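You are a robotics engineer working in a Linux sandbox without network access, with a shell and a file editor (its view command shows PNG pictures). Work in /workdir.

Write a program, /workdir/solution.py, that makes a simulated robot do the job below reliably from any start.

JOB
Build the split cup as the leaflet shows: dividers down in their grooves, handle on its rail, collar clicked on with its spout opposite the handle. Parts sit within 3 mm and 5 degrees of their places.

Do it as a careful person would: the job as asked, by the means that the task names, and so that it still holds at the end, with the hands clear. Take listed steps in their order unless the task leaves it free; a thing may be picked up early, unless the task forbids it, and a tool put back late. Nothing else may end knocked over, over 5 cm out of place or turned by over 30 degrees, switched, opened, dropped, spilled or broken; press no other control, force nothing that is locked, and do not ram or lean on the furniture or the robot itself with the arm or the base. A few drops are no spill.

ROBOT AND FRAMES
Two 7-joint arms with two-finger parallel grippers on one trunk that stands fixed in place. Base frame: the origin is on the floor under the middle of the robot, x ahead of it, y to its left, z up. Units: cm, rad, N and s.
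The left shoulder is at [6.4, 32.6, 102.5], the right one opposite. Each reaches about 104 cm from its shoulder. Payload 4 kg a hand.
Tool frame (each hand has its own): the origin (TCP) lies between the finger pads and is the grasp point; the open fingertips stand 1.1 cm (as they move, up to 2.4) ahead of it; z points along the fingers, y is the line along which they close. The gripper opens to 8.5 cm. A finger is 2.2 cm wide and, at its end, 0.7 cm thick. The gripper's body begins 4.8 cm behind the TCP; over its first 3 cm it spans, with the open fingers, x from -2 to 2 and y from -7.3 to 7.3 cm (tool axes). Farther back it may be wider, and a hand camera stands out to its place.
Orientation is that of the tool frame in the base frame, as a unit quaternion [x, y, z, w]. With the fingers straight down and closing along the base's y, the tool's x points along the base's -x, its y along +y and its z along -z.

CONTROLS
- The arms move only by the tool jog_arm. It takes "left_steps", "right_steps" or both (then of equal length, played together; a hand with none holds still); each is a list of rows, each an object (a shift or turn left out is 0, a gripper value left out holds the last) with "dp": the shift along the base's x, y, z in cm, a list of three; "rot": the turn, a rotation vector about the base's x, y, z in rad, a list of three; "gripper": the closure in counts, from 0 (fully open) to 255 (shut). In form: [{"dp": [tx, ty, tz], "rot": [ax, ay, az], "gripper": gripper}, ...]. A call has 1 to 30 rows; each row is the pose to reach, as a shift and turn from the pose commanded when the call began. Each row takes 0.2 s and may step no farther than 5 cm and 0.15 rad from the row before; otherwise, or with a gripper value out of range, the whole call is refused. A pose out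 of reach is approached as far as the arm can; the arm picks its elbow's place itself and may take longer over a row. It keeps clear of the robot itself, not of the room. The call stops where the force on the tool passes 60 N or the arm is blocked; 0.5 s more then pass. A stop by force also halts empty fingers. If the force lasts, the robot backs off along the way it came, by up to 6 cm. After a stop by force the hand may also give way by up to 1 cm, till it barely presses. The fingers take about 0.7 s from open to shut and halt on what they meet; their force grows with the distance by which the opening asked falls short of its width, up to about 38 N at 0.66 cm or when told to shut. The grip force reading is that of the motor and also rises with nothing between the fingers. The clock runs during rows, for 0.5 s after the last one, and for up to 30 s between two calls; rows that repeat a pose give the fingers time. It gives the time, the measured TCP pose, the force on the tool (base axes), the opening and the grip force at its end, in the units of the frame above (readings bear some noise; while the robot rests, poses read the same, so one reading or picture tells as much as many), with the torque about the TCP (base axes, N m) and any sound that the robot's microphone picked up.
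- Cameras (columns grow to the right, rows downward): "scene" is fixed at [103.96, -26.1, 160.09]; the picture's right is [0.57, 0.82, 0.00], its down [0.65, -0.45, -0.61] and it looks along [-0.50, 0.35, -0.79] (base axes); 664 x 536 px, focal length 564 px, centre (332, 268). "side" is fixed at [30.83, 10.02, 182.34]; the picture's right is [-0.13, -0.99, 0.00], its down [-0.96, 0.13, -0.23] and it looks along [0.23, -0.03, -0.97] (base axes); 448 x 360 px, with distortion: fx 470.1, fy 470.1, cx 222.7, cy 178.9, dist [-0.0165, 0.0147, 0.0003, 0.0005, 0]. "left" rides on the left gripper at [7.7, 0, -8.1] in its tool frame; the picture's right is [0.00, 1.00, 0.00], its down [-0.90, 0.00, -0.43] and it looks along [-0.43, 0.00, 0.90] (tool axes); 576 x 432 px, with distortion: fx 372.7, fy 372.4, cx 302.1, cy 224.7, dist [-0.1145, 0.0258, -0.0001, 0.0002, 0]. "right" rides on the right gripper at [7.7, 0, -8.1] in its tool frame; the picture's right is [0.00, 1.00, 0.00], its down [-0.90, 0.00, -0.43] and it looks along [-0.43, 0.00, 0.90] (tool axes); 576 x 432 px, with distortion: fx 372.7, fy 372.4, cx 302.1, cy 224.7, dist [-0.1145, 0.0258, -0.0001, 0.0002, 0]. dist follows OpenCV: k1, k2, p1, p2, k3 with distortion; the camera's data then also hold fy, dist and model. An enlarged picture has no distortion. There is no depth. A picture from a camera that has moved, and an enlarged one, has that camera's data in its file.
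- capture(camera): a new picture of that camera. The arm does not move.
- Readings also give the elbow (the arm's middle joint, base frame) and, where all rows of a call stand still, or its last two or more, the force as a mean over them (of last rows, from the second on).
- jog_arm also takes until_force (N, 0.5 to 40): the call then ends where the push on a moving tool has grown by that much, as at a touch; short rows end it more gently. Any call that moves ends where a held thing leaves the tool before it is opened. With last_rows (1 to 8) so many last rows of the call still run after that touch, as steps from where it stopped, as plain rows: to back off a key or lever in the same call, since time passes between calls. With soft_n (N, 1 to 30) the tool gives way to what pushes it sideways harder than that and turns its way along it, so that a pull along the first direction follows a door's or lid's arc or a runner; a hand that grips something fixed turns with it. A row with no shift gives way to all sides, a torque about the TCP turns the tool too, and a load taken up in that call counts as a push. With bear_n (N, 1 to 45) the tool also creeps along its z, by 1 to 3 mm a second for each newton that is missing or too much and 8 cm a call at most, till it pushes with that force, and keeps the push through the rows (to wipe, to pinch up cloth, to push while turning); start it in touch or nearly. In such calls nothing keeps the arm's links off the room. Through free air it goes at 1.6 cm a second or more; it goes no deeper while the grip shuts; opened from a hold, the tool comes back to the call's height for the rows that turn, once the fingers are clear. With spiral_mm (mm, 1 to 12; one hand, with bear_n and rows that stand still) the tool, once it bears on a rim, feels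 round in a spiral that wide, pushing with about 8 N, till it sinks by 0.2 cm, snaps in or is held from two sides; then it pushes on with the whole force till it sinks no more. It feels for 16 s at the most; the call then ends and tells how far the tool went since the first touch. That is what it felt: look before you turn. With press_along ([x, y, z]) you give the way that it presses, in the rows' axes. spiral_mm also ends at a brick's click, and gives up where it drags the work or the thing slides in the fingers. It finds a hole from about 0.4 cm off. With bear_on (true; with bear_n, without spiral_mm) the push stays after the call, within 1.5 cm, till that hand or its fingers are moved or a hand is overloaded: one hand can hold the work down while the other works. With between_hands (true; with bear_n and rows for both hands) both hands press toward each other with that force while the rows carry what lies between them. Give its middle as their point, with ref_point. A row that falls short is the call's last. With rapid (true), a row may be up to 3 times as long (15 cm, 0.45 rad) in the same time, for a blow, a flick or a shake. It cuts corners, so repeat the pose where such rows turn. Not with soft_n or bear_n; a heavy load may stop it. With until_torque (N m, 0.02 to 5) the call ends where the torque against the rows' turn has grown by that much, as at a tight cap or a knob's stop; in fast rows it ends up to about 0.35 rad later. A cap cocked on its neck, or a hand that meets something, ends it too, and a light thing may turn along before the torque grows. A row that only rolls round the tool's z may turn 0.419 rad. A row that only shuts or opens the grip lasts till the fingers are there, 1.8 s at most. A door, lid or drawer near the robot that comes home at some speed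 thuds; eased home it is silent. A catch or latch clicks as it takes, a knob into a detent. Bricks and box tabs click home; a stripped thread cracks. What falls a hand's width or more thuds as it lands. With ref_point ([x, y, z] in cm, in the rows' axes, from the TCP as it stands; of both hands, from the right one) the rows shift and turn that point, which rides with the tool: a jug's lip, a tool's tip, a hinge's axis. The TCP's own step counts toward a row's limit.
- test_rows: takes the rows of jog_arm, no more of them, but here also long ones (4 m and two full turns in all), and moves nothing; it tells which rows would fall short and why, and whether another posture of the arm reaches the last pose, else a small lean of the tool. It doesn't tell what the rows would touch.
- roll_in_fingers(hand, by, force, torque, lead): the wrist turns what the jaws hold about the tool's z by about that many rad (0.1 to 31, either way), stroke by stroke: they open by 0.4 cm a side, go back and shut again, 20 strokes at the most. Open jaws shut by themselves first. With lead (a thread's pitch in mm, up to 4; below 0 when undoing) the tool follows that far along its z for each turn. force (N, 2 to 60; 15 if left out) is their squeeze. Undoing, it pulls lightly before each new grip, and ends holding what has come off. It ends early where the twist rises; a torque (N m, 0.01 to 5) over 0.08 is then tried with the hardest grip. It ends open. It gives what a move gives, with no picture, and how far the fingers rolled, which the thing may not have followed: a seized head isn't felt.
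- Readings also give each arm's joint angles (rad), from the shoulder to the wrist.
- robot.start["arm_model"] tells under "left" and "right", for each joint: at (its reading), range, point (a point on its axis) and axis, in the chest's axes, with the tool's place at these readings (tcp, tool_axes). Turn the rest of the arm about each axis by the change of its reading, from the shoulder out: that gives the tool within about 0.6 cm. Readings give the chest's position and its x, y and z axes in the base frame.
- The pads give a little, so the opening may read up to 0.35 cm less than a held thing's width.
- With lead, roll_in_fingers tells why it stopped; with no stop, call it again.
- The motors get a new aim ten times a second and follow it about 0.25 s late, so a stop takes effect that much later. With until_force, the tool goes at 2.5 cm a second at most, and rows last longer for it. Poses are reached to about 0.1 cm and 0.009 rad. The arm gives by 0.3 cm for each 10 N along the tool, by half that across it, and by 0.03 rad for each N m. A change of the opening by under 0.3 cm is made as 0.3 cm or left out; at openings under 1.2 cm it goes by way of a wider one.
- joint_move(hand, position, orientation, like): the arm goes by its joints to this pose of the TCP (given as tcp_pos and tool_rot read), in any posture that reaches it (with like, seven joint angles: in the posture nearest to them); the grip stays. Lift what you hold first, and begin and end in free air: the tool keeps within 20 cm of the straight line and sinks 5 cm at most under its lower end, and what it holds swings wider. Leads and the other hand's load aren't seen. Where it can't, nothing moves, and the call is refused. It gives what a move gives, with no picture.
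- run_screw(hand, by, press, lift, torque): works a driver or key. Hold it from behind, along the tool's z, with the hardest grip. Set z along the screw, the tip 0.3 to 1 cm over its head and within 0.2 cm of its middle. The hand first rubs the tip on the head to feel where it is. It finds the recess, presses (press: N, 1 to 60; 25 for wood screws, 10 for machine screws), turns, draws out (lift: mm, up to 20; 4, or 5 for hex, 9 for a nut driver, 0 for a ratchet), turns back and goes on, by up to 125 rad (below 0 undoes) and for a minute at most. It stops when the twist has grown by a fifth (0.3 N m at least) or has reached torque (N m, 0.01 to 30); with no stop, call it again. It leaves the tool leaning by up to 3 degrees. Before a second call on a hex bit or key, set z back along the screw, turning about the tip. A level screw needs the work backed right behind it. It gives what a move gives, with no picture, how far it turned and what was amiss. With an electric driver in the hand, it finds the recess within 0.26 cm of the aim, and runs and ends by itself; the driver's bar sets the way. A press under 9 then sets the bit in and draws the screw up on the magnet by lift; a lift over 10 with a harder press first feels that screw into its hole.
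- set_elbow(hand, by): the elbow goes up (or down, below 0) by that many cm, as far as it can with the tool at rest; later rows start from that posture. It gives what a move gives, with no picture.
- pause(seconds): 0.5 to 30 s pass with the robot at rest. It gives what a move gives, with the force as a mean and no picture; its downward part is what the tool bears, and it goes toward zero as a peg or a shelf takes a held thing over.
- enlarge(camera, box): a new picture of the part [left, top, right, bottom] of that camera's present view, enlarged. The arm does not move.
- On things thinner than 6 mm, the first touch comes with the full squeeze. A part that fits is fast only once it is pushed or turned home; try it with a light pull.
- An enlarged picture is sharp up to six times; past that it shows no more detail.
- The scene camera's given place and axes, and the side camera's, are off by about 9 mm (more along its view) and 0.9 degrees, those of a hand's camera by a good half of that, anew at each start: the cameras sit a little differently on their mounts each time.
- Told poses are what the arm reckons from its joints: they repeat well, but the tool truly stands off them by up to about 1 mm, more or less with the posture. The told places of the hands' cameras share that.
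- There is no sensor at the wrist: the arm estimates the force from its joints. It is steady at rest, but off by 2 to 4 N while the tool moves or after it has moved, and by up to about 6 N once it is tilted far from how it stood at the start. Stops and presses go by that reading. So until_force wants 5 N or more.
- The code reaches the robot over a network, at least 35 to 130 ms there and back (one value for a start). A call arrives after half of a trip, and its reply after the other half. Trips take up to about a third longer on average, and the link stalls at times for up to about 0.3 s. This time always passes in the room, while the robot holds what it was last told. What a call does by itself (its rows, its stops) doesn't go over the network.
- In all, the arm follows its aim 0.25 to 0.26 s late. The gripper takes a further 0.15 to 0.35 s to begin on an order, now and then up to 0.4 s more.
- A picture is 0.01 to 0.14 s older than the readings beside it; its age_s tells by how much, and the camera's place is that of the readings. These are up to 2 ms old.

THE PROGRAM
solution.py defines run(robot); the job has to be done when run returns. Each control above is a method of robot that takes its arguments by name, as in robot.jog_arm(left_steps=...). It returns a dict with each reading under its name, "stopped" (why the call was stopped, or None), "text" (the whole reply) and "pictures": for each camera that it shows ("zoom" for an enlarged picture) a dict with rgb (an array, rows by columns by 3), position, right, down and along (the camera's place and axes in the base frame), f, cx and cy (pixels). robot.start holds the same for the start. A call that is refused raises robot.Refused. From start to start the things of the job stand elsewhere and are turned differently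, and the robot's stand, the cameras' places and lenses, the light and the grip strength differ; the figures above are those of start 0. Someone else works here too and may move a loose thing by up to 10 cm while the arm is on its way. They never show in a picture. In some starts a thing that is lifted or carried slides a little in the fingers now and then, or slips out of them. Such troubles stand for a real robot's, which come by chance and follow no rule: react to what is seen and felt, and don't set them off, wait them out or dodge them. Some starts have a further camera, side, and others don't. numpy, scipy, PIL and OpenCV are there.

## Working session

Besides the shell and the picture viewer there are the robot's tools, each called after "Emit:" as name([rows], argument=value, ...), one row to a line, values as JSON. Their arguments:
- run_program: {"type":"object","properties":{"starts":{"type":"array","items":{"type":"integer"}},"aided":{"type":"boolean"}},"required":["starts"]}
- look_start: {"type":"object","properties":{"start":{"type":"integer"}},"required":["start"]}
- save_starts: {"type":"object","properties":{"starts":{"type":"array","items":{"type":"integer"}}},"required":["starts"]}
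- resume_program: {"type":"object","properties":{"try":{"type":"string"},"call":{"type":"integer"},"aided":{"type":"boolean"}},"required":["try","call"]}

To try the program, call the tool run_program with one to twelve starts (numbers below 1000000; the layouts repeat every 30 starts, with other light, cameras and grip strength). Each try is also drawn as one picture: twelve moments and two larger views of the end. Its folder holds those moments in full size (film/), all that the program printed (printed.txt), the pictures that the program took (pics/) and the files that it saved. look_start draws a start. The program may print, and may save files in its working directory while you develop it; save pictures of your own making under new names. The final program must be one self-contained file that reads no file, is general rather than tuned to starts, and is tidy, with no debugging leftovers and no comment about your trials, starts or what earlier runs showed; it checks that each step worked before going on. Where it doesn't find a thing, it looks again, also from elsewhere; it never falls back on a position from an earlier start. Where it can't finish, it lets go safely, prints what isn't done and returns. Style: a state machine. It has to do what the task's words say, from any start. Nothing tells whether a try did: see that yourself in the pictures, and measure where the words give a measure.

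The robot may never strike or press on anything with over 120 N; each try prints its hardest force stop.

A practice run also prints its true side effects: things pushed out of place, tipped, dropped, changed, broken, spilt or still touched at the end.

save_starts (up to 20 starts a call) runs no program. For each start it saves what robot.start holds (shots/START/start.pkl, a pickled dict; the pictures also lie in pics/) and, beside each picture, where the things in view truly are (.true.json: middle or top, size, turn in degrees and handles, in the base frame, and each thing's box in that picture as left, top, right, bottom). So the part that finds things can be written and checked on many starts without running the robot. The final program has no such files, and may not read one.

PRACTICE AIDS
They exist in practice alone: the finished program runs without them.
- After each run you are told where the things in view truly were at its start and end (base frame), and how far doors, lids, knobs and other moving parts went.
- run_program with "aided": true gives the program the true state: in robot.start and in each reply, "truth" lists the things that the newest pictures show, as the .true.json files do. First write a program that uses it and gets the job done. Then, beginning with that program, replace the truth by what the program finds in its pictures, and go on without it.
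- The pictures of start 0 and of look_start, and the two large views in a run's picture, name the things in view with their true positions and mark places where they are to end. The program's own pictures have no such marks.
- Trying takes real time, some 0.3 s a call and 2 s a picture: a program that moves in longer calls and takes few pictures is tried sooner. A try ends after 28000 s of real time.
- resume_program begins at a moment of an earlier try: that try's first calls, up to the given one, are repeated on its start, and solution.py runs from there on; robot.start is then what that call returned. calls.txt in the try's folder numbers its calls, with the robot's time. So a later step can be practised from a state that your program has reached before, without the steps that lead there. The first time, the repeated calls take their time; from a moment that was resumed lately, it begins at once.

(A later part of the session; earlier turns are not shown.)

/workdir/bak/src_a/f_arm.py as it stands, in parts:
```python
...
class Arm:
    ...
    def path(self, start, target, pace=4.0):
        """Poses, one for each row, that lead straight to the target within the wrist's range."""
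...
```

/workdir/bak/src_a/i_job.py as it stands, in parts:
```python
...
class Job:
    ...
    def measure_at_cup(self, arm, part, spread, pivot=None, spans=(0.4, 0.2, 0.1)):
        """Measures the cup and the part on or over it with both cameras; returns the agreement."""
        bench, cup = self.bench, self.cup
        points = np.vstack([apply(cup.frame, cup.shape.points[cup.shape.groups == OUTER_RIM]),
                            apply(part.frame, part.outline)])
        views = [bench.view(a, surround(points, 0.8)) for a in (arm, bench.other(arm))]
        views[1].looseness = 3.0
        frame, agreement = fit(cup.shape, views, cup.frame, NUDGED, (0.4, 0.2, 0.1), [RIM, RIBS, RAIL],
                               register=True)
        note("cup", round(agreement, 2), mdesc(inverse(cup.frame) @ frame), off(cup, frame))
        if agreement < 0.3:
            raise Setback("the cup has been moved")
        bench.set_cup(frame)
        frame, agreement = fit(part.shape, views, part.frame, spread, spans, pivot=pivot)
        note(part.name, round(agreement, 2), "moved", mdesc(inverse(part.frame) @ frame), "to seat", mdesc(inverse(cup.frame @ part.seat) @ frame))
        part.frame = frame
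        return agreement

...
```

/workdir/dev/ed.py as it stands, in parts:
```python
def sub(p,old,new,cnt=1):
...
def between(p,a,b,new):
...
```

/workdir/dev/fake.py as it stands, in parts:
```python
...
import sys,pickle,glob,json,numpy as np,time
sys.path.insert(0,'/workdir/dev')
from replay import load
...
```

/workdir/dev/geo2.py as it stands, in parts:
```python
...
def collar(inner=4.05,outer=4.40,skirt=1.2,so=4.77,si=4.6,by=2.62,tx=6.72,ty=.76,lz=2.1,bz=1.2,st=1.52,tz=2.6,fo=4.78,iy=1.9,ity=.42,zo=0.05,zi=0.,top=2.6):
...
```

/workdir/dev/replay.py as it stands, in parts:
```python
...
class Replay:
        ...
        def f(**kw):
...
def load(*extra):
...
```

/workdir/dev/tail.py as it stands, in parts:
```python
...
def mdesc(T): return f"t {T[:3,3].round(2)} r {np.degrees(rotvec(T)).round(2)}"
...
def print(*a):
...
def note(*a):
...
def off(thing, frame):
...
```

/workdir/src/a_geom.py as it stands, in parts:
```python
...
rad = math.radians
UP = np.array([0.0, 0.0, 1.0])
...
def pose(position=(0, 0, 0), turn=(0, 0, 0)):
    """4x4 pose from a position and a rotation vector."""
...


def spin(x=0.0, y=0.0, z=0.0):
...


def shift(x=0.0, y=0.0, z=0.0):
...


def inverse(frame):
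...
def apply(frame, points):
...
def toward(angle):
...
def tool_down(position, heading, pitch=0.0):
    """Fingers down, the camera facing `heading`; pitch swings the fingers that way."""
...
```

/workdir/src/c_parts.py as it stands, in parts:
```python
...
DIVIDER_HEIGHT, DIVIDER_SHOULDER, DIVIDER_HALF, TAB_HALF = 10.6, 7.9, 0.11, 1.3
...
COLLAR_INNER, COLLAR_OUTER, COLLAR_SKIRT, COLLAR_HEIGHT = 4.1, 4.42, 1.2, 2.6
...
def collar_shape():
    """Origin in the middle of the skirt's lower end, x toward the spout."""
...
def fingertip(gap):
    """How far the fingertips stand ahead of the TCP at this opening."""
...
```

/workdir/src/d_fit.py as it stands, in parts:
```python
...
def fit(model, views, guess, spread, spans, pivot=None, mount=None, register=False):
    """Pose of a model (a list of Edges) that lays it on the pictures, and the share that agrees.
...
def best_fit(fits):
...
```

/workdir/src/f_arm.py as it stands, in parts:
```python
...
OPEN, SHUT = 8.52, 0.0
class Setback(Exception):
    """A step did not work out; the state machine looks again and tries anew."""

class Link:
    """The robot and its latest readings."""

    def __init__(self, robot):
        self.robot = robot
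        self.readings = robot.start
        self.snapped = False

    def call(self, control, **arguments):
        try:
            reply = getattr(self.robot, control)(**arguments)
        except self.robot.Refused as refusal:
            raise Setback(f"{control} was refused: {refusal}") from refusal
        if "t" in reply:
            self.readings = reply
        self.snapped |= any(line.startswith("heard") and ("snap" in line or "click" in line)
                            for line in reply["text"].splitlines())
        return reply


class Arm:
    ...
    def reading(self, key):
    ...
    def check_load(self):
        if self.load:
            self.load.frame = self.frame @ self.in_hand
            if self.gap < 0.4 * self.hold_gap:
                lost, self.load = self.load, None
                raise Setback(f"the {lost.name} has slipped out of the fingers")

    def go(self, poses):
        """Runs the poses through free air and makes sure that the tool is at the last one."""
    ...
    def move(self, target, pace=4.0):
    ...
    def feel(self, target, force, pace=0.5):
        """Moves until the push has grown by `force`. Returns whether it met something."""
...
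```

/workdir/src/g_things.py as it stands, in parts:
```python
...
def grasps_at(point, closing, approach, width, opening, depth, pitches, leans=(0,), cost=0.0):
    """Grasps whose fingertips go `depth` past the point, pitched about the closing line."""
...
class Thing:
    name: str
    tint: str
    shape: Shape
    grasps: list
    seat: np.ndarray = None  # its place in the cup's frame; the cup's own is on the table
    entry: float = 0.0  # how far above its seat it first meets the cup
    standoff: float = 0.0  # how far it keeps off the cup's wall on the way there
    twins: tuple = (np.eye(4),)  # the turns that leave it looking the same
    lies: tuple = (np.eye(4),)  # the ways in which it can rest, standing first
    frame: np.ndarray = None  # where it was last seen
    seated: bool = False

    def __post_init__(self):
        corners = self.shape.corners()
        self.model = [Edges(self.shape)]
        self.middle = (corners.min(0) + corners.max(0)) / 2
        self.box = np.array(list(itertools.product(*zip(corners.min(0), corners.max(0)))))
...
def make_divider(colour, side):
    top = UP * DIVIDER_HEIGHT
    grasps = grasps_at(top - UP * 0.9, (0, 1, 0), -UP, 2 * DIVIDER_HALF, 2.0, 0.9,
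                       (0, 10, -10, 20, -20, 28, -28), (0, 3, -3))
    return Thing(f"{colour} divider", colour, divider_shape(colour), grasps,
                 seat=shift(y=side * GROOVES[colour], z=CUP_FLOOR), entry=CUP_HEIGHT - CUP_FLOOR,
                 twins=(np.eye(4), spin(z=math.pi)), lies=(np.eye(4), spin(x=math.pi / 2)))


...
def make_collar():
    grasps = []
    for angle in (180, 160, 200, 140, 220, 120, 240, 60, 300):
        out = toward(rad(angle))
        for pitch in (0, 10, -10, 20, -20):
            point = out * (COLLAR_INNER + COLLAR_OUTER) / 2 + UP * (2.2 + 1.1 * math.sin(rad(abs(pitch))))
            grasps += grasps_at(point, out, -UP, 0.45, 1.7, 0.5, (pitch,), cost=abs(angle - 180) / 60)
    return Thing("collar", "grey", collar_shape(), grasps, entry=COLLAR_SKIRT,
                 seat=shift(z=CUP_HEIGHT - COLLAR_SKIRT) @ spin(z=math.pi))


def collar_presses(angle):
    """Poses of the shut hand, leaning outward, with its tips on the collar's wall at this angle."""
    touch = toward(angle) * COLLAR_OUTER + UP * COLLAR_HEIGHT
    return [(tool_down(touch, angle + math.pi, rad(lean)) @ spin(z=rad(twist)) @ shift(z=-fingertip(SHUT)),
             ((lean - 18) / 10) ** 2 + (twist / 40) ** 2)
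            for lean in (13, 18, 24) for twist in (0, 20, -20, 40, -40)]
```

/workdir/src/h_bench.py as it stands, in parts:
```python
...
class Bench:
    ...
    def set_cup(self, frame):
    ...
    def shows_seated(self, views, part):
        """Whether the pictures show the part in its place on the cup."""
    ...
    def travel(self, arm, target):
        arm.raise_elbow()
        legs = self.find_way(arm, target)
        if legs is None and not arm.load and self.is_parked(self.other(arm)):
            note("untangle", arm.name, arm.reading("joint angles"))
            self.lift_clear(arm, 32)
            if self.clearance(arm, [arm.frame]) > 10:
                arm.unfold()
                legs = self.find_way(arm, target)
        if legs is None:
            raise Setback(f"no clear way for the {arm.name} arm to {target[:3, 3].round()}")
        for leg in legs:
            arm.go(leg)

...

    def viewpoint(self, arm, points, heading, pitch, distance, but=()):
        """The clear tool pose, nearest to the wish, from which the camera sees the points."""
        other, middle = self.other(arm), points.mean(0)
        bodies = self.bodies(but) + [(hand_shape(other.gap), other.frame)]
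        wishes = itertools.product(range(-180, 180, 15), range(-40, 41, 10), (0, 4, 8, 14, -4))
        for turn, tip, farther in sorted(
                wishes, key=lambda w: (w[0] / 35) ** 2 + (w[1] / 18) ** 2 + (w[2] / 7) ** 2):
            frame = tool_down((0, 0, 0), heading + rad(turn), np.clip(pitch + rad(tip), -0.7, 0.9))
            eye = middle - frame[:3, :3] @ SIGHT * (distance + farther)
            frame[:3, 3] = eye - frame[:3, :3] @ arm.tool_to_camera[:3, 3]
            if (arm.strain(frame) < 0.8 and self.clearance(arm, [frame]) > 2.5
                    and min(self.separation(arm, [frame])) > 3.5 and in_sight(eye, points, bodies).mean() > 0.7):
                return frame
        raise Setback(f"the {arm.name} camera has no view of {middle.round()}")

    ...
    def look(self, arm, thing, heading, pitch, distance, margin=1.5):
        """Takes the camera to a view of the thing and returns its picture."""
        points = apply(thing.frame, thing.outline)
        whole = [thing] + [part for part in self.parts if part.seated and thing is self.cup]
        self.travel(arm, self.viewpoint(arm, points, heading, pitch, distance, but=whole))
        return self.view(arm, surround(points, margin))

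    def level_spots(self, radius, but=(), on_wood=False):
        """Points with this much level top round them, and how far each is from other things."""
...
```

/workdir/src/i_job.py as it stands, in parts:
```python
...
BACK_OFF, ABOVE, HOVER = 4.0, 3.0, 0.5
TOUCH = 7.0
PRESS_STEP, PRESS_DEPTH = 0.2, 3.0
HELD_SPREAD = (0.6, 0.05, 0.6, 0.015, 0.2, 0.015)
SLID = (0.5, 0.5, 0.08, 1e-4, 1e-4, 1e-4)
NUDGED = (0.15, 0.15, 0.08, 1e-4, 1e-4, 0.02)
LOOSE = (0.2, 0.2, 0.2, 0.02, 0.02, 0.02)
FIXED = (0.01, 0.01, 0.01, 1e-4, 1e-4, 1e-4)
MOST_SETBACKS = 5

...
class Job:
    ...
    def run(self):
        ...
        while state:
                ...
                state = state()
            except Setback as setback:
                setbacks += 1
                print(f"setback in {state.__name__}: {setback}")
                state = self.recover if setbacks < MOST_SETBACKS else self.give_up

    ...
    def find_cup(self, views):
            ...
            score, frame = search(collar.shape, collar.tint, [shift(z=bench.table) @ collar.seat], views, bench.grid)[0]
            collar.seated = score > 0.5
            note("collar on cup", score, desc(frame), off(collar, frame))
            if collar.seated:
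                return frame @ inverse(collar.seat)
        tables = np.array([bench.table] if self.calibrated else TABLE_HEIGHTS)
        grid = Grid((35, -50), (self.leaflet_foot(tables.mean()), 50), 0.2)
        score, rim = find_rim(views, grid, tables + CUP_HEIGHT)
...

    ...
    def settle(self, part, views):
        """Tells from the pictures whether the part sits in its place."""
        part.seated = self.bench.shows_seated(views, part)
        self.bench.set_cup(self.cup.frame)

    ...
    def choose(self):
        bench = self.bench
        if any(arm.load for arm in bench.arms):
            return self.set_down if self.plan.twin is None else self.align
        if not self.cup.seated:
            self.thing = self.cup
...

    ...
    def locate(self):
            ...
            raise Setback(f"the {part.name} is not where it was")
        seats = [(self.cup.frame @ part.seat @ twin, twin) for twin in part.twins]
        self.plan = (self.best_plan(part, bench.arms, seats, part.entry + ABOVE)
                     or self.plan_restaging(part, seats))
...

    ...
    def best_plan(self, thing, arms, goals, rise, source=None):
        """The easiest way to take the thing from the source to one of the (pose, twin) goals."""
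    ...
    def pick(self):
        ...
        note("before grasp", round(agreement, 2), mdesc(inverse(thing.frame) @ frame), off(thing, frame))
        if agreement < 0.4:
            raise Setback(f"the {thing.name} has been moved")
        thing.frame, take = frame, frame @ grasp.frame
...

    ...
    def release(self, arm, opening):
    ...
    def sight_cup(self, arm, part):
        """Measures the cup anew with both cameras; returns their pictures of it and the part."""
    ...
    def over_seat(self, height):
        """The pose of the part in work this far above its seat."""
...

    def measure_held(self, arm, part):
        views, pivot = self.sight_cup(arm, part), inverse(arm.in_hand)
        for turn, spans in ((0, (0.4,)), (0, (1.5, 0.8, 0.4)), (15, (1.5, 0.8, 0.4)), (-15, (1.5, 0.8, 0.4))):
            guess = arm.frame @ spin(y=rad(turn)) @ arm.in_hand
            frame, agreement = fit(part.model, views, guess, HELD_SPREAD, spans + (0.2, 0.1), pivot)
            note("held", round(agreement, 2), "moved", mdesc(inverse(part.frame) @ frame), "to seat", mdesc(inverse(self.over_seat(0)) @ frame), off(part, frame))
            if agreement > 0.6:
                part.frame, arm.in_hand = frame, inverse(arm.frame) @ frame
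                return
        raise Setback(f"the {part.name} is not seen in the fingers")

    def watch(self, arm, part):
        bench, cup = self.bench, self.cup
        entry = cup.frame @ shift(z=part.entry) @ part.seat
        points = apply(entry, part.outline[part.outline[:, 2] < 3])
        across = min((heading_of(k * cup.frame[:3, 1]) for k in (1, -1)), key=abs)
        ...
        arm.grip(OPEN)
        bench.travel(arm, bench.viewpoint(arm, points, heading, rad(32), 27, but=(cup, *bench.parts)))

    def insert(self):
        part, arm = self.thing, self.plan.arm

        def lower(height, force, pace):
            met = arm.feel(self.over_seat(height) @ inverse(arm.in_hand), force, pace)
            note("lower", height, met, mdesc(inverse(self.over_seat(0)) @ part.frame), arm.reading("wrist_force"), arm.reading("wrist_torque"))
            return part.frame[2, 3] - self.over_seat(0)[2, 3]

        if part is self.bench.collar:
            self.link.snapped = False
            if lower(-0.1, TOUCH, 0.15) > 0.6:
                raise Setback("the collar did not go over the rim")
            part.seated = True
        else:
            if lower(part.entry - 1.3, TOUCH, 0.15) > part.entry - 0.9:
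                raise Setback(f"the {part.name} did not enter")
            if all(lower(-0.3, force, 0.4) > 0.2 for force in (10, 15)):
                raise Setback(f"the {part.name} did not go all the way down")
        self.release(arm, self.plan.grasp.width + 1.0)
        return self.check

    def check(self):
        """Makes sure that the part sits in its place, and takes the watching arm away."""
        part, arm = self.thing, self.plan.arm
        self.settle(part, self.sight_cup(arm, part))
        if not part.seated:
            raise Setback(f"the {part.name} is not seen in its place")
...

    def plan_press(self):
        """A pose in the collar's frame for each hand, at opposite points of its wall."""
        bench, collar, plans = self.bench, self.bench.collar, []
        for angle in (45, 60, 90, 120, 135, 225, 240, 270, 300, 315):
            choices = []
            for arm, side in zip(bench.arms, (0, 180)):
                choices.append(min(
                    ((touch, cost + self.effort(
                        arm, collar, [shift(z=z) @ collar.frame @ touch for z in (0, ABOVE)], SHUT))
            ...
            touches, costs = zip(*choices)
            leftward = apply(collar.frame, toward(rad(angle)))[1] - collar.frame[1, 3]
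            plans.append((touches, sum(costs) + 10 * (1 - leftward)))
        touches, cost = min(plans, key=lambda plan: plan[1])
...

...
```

```bash
cd /workdir && cat dev/ed.py && grep -B3 -A1 "did not go over" runs/025_start60/notes.txt | cut -c1-200 && cat > /tmp/e1.py <<'EOF'
import sys; sys.path.insert(0,'/workdir/dev')
from ed import *
# things
sub('g_things.py','''    standoff: float = 0.0  # how far it keeps off the cup's wall on the way there
''','''    standoff: float = 0.0  # how far it keeps off the cup's wall on the way there
    drop: float = 0.0  # how far above its seat the fingers have to let go of it
''')
sub('g_things.py','''    top = UP * DIVIDER_HEIGHT
    grasps = grasps_at(top - UP * 0.9, (0, 1, 0), -UP, 2 * DIVIDER_HALF, 2.0, 0.9,
                       (0, 10, -10, 20, -20, 28, -28), (0, 3, -3))
''','''    tab = UP * (DIVIDER_HEIGHT - 1.1)
    grasps = grasps_at(tab, (0, 1, 0), -UP, 2 * DIVIDER_HALF, 2.0, 1.2, (0, 10, -10, 20, -20))
    grasps += grasps_at(tab, (1, 0, 0), -UP, 2 * TAB_HALF, 4.2, 1.1, (0, 8, -8, 16, -16, 24, -24), cost=1.5)
''')
sub('g_things.py','''            point = out * (COLLAR_INNER + COLLAR_OUTER) / 2 + UP * (2.2 + 1.1 * math.sin(rad(abs(pitch))))
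            grasps += grasps_at(point, out, -UP, 0.45, 1.7, 0.5, (pitch,), cost=abs(angle - 180) / 60)
    return Thing("collar", "grey", collar_shape(), grasps, entry=COLLAR_SKIRT,
''','''            point = out * 4.4 + UP * (1.4 + 1.1 * math.sin(rad(abs(pitch))))
            grasps += grasps_at(point, out, -UP, 0.9, 2.2, 0.8, (pitch,), cost=abs(angle - 180) / 60)
    return Thing("collar", "grey", collar_shape(), grasps, entry=COLLAR_SKIRT, drop=0.55,
''')
sub('g_things.py','''    return [(tool_down(touch, angle + math.pi, rad(lean)) @ spin(z=rad(twist)) @ shift(z=-fingertip(SHUT)),
             ((lean - 18) / 10) ** 2 + (twist / 40) ** 2)
            for lean in (13, 18, 24) for twist in (0, 20, -20, 40, -40)]''','''    return [(tool_down(touch, angle + math.pi, rad(lean)) @ spin(x=rad(tilt))
             @ shift(y=-0.65 * np.sign(tilt), z=-fingertip(SHUT)), ((lean - 18) / 10) ** 2 + (tilt / 15) ** 2)
            for lean in (13, 18, 25) for tilt in (0, 10, -10, 20, -20, 30, -30)]''')
# arm
sub('f_arm.py','''class Link:''','''class NoWay(Setback):
    """No clear route leads to where an arm should go."""


class Link:''')
sub('f_arm.py','0.4 * self.hold_gap','self.hold_gap / 3')
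# bench
sub('h_bench.py','raise Setback(f"no clear way','raise NoWay(f"no clear way')
sub('h_bench.py','''    def viewpoint(self, arm, points, heading, pitch, distance, but=()):
        """The clear tool pose, nearest to the wish, from which the camera sees the points."""''','''    def viewpoints(self, arm, points, heading, pitch, distance, but):
        """Clear tool poses, the nearest to the wish first, from which the camera sees the points."""''')
sub('h_bench.py','''                return frame
        raise Setback(f"the {arm.name} camera has no view of {middle.round()}")
''','''                yield frame

    def face(self, arm, points, heading, pitch, distance, but):
        """Takes the camera to a view of the points; the things in `but` may hide some of them."""
        for frame in itertools.islice(self.viewpoints(arm, points, heading, pitch, distance, but), 0, 25, 6):
            with contextlib.suppress(NoWay):
                return self.travel(arm, frame)
        raise Setback(f"the {arm.name} camera has no view of {points.mean(0).round()}")
''')
sub('h_bench.py','self.travel(arm, self.viewpoint(arm, points, heading, pitch, distance, but=whole))','self.face(arm, points, heading, pitch, distance, but=whole)')
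# job
sub('i_job.py','bench.travel(arm, bench.viewpoint(arm, points, heading, rad(32), 27, but=(cup, *bench.parts)))','bench.face(arm, points, heading, rad(32), 27, but=(cup, *bench.parts))')
sub('i_job.py','MOST_SETBACKS = 5','MOST_SETBACKS = 8')
sub('i_job.py','''TOUCH = 7.0
''','''TOUCH = 7.0
PROBES = ((0, 0), (0, 0.13), (0, -0.13), (0.11, 0), (-0.11, 0), (0, 0.25), (0, -0.25))
HELD_GUESSES = ((0, 0, ()), (0, 0, (0.4,)), (0.6, 0, (0.4,)), (1.2, 0, (0.4,)), (0, 0, (1.5, 0.8, 0.4)),
                (0.5, 15, (1.5, 0.8, 0.4)), (0.5, -15, (1.5, 0.8, 0.4)))  # sunk by, swung by, spans
''')
sub('i_job.py','collar.seated = score > 0.5','collar.seated = score > 0.58')
sub('i_job.py','''        part.seated = self.bench.shows_seated(views, part)
''','''        clicked = part is self.bench.collar and self.link.snapped
        part.seated = self.bench.shows_seated(views, part) or clicked
''')
sub('i_job.py','''        seats = [(self.cup.frame @ part.seat @ twin, twin) for twin in part.twins]
''','''        seats = [(self.cup.frame @ shift(z=part.drop) @ part.seat @ twin, twin) for twin in part.twins]
''')
sub('i_job.py','''        bench = self.bench
        spots, room = bench.level_spots(np.ptp''','''        bench = self.bench
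        if part in bench.dividers:
            raise Setback(f"the {part.name} cannot be taken as it lies")
        spots, room = bench.level_spots(np.ptp''')
sub('i_job.py','''        if agreement < 0.4:
            bench.set_cup(before)''','''        if agreement < 0.3:
            bench.set_cup(before)''')
between('i_job.py','    def measure_held(self, arm, part):','    def watch(self','''    def measure_held(self, arm, part):
        """Measures the cup, and the part in the fingers, where it may have slid."""
        views, pivot, fits = self.sight_cup(arm, part), inverse(arm.in_hand), []
        for sunk, swung, spans in HELD_GUESSES:
            guess = shift(z=-sunk) @ arm.frame @ spin(y=rad(swung)) @ arm.in_hand
            fits.append(fit(part.model, views, guess, HELD_SPREAD, spans + (0.2, 0.1), pivot))
            if len(fits) > 2 and best_fit(fits)[1] > 0.8:
                break
        frame, agreement = best_fit(fits)
        note("held", round(agreement, 2), "moved", mdesc(inverse(part.frame) @ frame), "to seat", mdesc(inverse(self.over_seat(0)) @ frame), off(part, frame), [round(f[1], 2) for f in fits])
        if agreement < 0.55:
            raise Setback(f"the {part.name} is not seen in the fingers")
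        part.frame, arm.in_hand = frame, inverse(arm.frame) @ frame

''')
between('i_job.py','    def insert(self):','    def check(self','''    def insert(self):
        """Feels the part into its place, trying a little to the side where it lands on an edge."""
        part, arm = self.thing, self.plan.arm

        def tool_at(height, aside):
            return pose(self.cup.frame[:3, :2] @ aside) @ self.over_seat(height) @ inverse(arm.in_hand)

        def short_of(height, aside, force, pace):
            met = arm.feel(tool_at(height, aside), force, pace)
            note("lower", round(height, 2), aside, met, mdesc(inverse(self.over_seat(0)) @ part.frame), arm.reading("wrist_force"), arm.reading("wrist_torque"))
            return part.frame[2, 3] - self.over_seat(height)[2, 3]

        self.link.snapped = False
        for probe in PROBES:
            arm.move(tool_at(part.entry + HOVER, probe), pace=0.5)
            if short_of(max(part.entry - 1.3, part.drop - 0.1), probe, TOUCH, 0.15) < 0.4:
                break
        else:
            raise Setback(f"the {part.name} did not enter")
        if not part.drop and all(short_of(-0.3, probe, force, 0.4) > slack for force, slack in ((10, 0.5), (15, 1.6))):
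            raise Setback(f"the {part.name} did not go down")
        self.release(arm, self.plan.grasp.width + 1.0)
        part.seated = part is self.bench.collar
        return self.check

''')
sub('i_job.py','''        for angle in (45, 60, 90, 120, 135, 225, 240, 270, 300, 315):
            choices = []
''','''        for angle in (45, 60, 90, 120, 135, 225, 240, 270, 300, 315):
            leftward, choices = collar.frame[1, :3] @ toward(rad(angle)), []
            if leftward < 0:
                continue
''')
sub('i_job.py','''            leftward = apply(collar.frame, toward(rad(angle)))[1] - collar.frame[1, 3]
''','')
sub('i_job.py','''            except Setback as setback:
                setbacks += 1
''','''            except (Setback, ValueError, IndexError) as setback:
                note("" if isinstance(setback, Setback) else "CRASH " + _tb.format_exc())
                setbacks += 1
''')
EOF
python3 /tmp/e1.py && dev/build.sh && timeout 500 python3 dev/fake.py 025_start51 2>&1 | tail -5
```

```text
def sub(p,old,new,cnt=1):
    p='/workdir/src/'+p if '/' not in p else p
    s=open(p).read(); assert s.count(old)>=1,(p,old); open(p,'w').write(s.replace(old,new) if cnt==0 else s.replace(old,new,cnt))
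def between(p,a,b,new):
    p='/workdir/src/'+p if '/' not in p else p
    s=open(p).read(); i=s.index(a); j=s.index(b,i) if b else len(s); open(p,'w').write(s[:i]+new+s[j:])
[333] held 0.74 moved t [-0.07  0.11  0.16] r [-0.02 -0.15  0.06] to seat t [-0.07  0.08  1.8 ] r [-0.06 -0.4  -0.13] <off [-0.27 -0.04  0.22] 0.8 true tilt 0>
[334] STATE insert collar t 460.3
[335] lower -0.1 True t [-0.01 -0.08  1.42] r [-0.07 -0.29 -0.14] [-1.7 -1.3  0.7] [ 0.15 -0.27  0.01]
>> setback in insert: the collar did not go over the rim
[335] STATE recover collar t 462.2
[28] STATE measure_cup None t 0.0
[31]    ! jog_arm ['']
[33]    ! jog_arm ['']
cpu 4
stop
```

```bash
cd /workdir && cat dev/replay.py && cat > dev/planall.py <<'EOF'
"""python3 dev/planall.py RUN...: replays up to the first part, then plans all of the job from the coarse poses."""
import sys,io,contextlib,time; sys.path.insert(0,'/workdir/dev')
from replay import *
class Stop(BaseException): pass
for run in sys.argv[1:]:
    G=load(); J=G['Job']; keep={}
    def locate(s): keep['job']=s; raise Stop
    J.locate=locate
    try:
        with contextlib.redirect_stdout(io.StringIO()): G['run'](Replay(run,None))
    except (Stop,End) as e: pass
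    if 'job' not in keep: print(run,'diverged'); continue
    job=keep['job']; b=job.bench; shift=G['shift']; print('==',run,'cup',G['desc'](job.cup.frame))
    for p in b.parts:
        if p.frame is None: print(p.name,'missing'); continue
        if p in b.dividers: p.frame[2,3]=b.table+0.85
        else: p.frame[2,3]+=0.3
        p.frame=max((p.frame@t for t in p.twins),key=lambda f:f[2,2])
    for p in b.parts:
        seats=[(job.cup.frame@shift(z=p.drop)@p.seat@t,t) for t in p.twins]; t0=time.time()
        pl=job.best_plan(p,b.arms,seats,p.entry+G['ABOVE'])
        print('  ',p.name,G['desc'](p.frame),'->',pl and (pl.arm.name,round(pl.cost,2),pl.grasp.width,round(pl.grasp.cost,2)),round(time.time()-t0,1),'s')
        p.seated=True; b.set_cup(job.cup.frame)
    t0=time.time(); G['_ECHO']=True
    try: job.plan_press()
    except G['Setback'] as e: print(e)
    print('   ',round(time.time()-t0,1),'s')
EOF
timeout 570 python3 dev/planall.py 025_start51 025_start59 025_start95 025_start6 025_start49 2>&1 | cut -c1-220
```

```text
"""Replays a recorded try against the present sources (as long as the calls stay the same)."""
import pickle,glob,sys,numpy as np
from PIL import Image
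class Refused(Exception): pass
class End(BaseException): pass
class Replay:
    replay=True; Refused=Refused
    def __init__(s,run,stop=None):
        run=sorted(glob.glob(f'/workdir/runs/{run}*'),key=len)[0]
        s.start,s.log=pickle.load(open(run+'/rec.pkl','rb')); s.i=0; s.stop=stop
        n=sum(len(r['pictures']) for _,_,r in s.log if isinstance(r,dict))
        s.files=sorted(glob.glob(run+'/pics/*.png'),key=lambda f:int(f.split('/')[-1].split('_')[0]))[-n:] if n else []; k=0
        for _,_,r in s.log:
            if isinstance(r,dict):
                for p in r['pictures'].values(): p['file']=s.files[k]; k+=1
    def picture(s,n):
        p=list(s.log[n-1][2]['pictures'].values())[0]; return {**p,'rgb':np.array(Image.open(p['file']).convert('RGB'))}
    def readings(s,n):
        return next((r for _,_,r in s.log[:n][::-1] if isinstance(r,dict) and 't' in r),s.start)
    def __getattr__(s,name):
        def f(**kw):
            if s.i>=len(s.log) or s.i==s.stop: raise End('end')
            n,k,r=s.log[s.i]; s.i+=1
            if n!=name: raise End(f'diverged at call {s.i}: {name} for {n}')
            if isinstance(r,str): raise Refused(r)
            return {**r,'pictures':{c:s.picture(s.i) for c in r['pictures']}}
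        return f
def load(*extra):
    G={}
    for f in sorted(glob.glob('/workdir/src/[a-z]_*.py'))+list(extra)+['/workdir/dev/tail.py']: exec(compile(open(f).read(),f,'exec'),G)
    return G
if __name__=='__main__':
    G=load(*sys.argv[3:])
    try: G['run'](Replay(sys.argv[1],int(sys.argv[2]) if len(sys.argv)>2 else None))
    except End as e: print(e)
== 025_start51 cup [66.61  7.01 76.05] yaw -114.9 tilt 0.0
   teal divider [68.51 23.5  76.9 ] yaw -90.0 tilt 0.0 -> ('left', 1.66, 2.6, 1.66) 0.0 s
   teal divider [77.01 35.   76.9 ] yaw 90.0 tilt 0.0 -> ('left', np.float64(1.87), 2.6, 1.66) 0.0 s
   pink divider [69.01 35.5  76.9 ] yaw -90.0 tilt 0.0 -> ('left', np.float64(2.13), 2.6, 1.66) 0.0 s
   pink divider [77.01 23.5  76.9 ] yaw -90.0 tilt 0.0 -> ('left', np.float64(2.43), 2.6, 1.66) 0.0 s
   handle [64.47 -9.01 76.86] yaw 70.0 tilt 0.0 -> ('right', np.float64(0.09), 1.6, 0.0) 0.2 s
   collar [ 73.01 -25.47  76.82] yaw 90.0 tilt 0.0 -> ('right', np.float64(0.69), 0.9, 0.25) 0.0 s
[91] press plan [(1.1), (3.9), (11.8), (17.4), (11.1)] ['t [3.65 3.65 4.88] r [158.27  65.56 -25.07]', 't [-3.51 -3.82  4.96] r [-59.02 148.27  -3.23]']
    0.1 s
== 025_start59 cup [66.51  0.06 76.03] yaw -114.7 tilt 0.0
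   teal divider [66.55 20.5  76.88] yaw -90.0 tilt 0.0 -> ('left', 2.14, 2.6, 2.14) 0.0 s
   teal divider [75.05 32.   76.88] yaw 90.0 tilt 0.0 -> ('left', np.float64(1.81), 2.6, 1.66) 0.0 s
   pink divider [66.55 32.   76.88] yaw 90.0 tilt 0.0 -> ('left', np.float64(2.55), 2.6, 2.14) 0.0 s
   pink divider [75.05 20.5  76.88] yaw 90.0 tilt 0.0 -> ('left', np.float64(1.97), 2.6, 1.66) 0.0 s
   handle [ 63.   -22.01  76.85] yaw 70.0 tilt 0.0 -> ('right', 0.0, 1.6, 0.0) 0.2 s
   collar [ 72.01 -33.17  76.81] yaw 170.0 tilt 0.0 -> ('right', np.float64(1.06), 0.9, 0.58) 0.0 s
[91] press plan [(1.1), (3.0), (11.2), (inf), (11.8)] ['t [3.65 3.65 4.88] r [158.27  65.56 -25.07]', 't [-3.51 -3.82  4.96] r [-59.02 148.27  -3.23]']
    0.1 s
== 025_start95 cup [66.68 14.84 75.98] yaw -114.9 tilt 0.0
   teal divider [67.27 34.5  76.83] yaw -100.0 tilt 0.0 -> ('left', np.float64(0.08), 0.22, 0.0) 0.0 s
   teal divider [76.27 45.   76.83] yaw 80.0 tilt 0.0 -> ('left', np.float64(1.76), 0.22, 1.0) 0.0 s
   pink divider [68.27 46.   76.83] yaw -100.0 tilt 0.0 -> ('left', np.float64(1.23), 0.22, 0.25) 0.0 s
   pink divider [75.77 33.5  76.83] yaw -100.0 tilt 0.0 -> ('left', np.float64(1.97), 2.6, 1.66) 0.0 s
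   handle [76.35  4.28 76.88] yaw -170.0 tilt 0.0 -> ('left', np.float64(0.99), 1.6, 0.25) 0.1 s
   collar [ 74.35 -18.33  76.84] yaw 20.0 tilt 0.0 -> ('right', np.float64(1.72), 0.9, 1.33) 0.0 s
[91] press plan [(2.3), (4.0), (13.0), (15.5), (9.6)] ['t [3.65 3.65 4.88] r [158.27  65.56 -25.07]', 't [-3.71 -4.02  4.84] r [-55.87 142.65   0.61]']
    0.1 s
== 025_start6 cup [56.45 13.9  76.01] yaw -114.2 tilt 0.0
   teal divider [58.45 29.   76.86] yaw -90.0 tilt 0.0 -> ('left', 0.0, 0.22, 0.0) 0.0 s
   teal divider [66.95 40.5  76.86] yaw 90.0 tilt 0.0 -> ('left', np.float64(0.32), 0.22, 0.0) 0.0 s
   pink divider [58.45 40.5  76.86] yaw -90.0 tilt 0.0 -> ('left', np.float64(0.42), 0.22, 0.0) 0.0 s
   pink divider [66.95 28.5  76.86] yaw -90.0 tilt 0.0 -> ('left', np.float64(0.42), 0.22, 0.0) 0.0 s
   handle [58.94  0.55 76.94] yaw -20.0 tilt 0.0 -> ('left', 0.0, 1.6, 0.0) 0.2 s
   collar [ 64.92 -13.    76.9 ] yaw 180.0 tilt 0.0 -> ('right', np.float64(0.47), 0.9, 0.0) 0.1 s
[94] press plan [(0.7), (2.7), (8.7), (9.5), (6.7)] ['t [3.65 3.65 4.88] r [158.27  65.56 -25.07]', 't [-3.65 -3.65  4.88] r [-62.41 150.67   9.88]']
    0.2 s
== 025_start49 cup [56.23  0.66 75.91] yaw -115.2 tilt 0.0
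   teal divider [57.42 19.5  76.76] yaw -90.0 tilt 0.0 -> ('left', 0.0, 0.22, 0.0) 0.0 s
   teal divider [65.42 32.   76.76] yaw -90.0 tilt 0.0 -> ('left', np.float64(0.32), 0.22, 0.0) 0.0 s
   pink divider [56.92 31.5  76.76] yaw -90.0 tilt 0.0 -> ('left', np.float64(0.42), 0.22, 0.0) 0.0 s
   pink divider [65.92 20.   76.76] yaw 90.0 tilt 0.0 -> ('left', np.float64(0.42), 0.22, 0.0) 0.0 s
   handle [68.54 -7.95 77.87] yaw 140.0 tilt 90.0 -> None 0.0 s
   collar [ 65.54 -33.24  76.79] yaw 130.0 tilt 0.0 -> ('right', np.float64(0.74), 0.9, 0.0) 0.0 s
[92] press plan [(0.6), (2.2), (6.9), (10.5), (7.5)] ['t [3.65 3.65 4.88] r [158.27  65.56 -25.07]', 't [-3.65 -3.65  4.88] r [-62.41 150.67   9.88]']
    0.2 s
```

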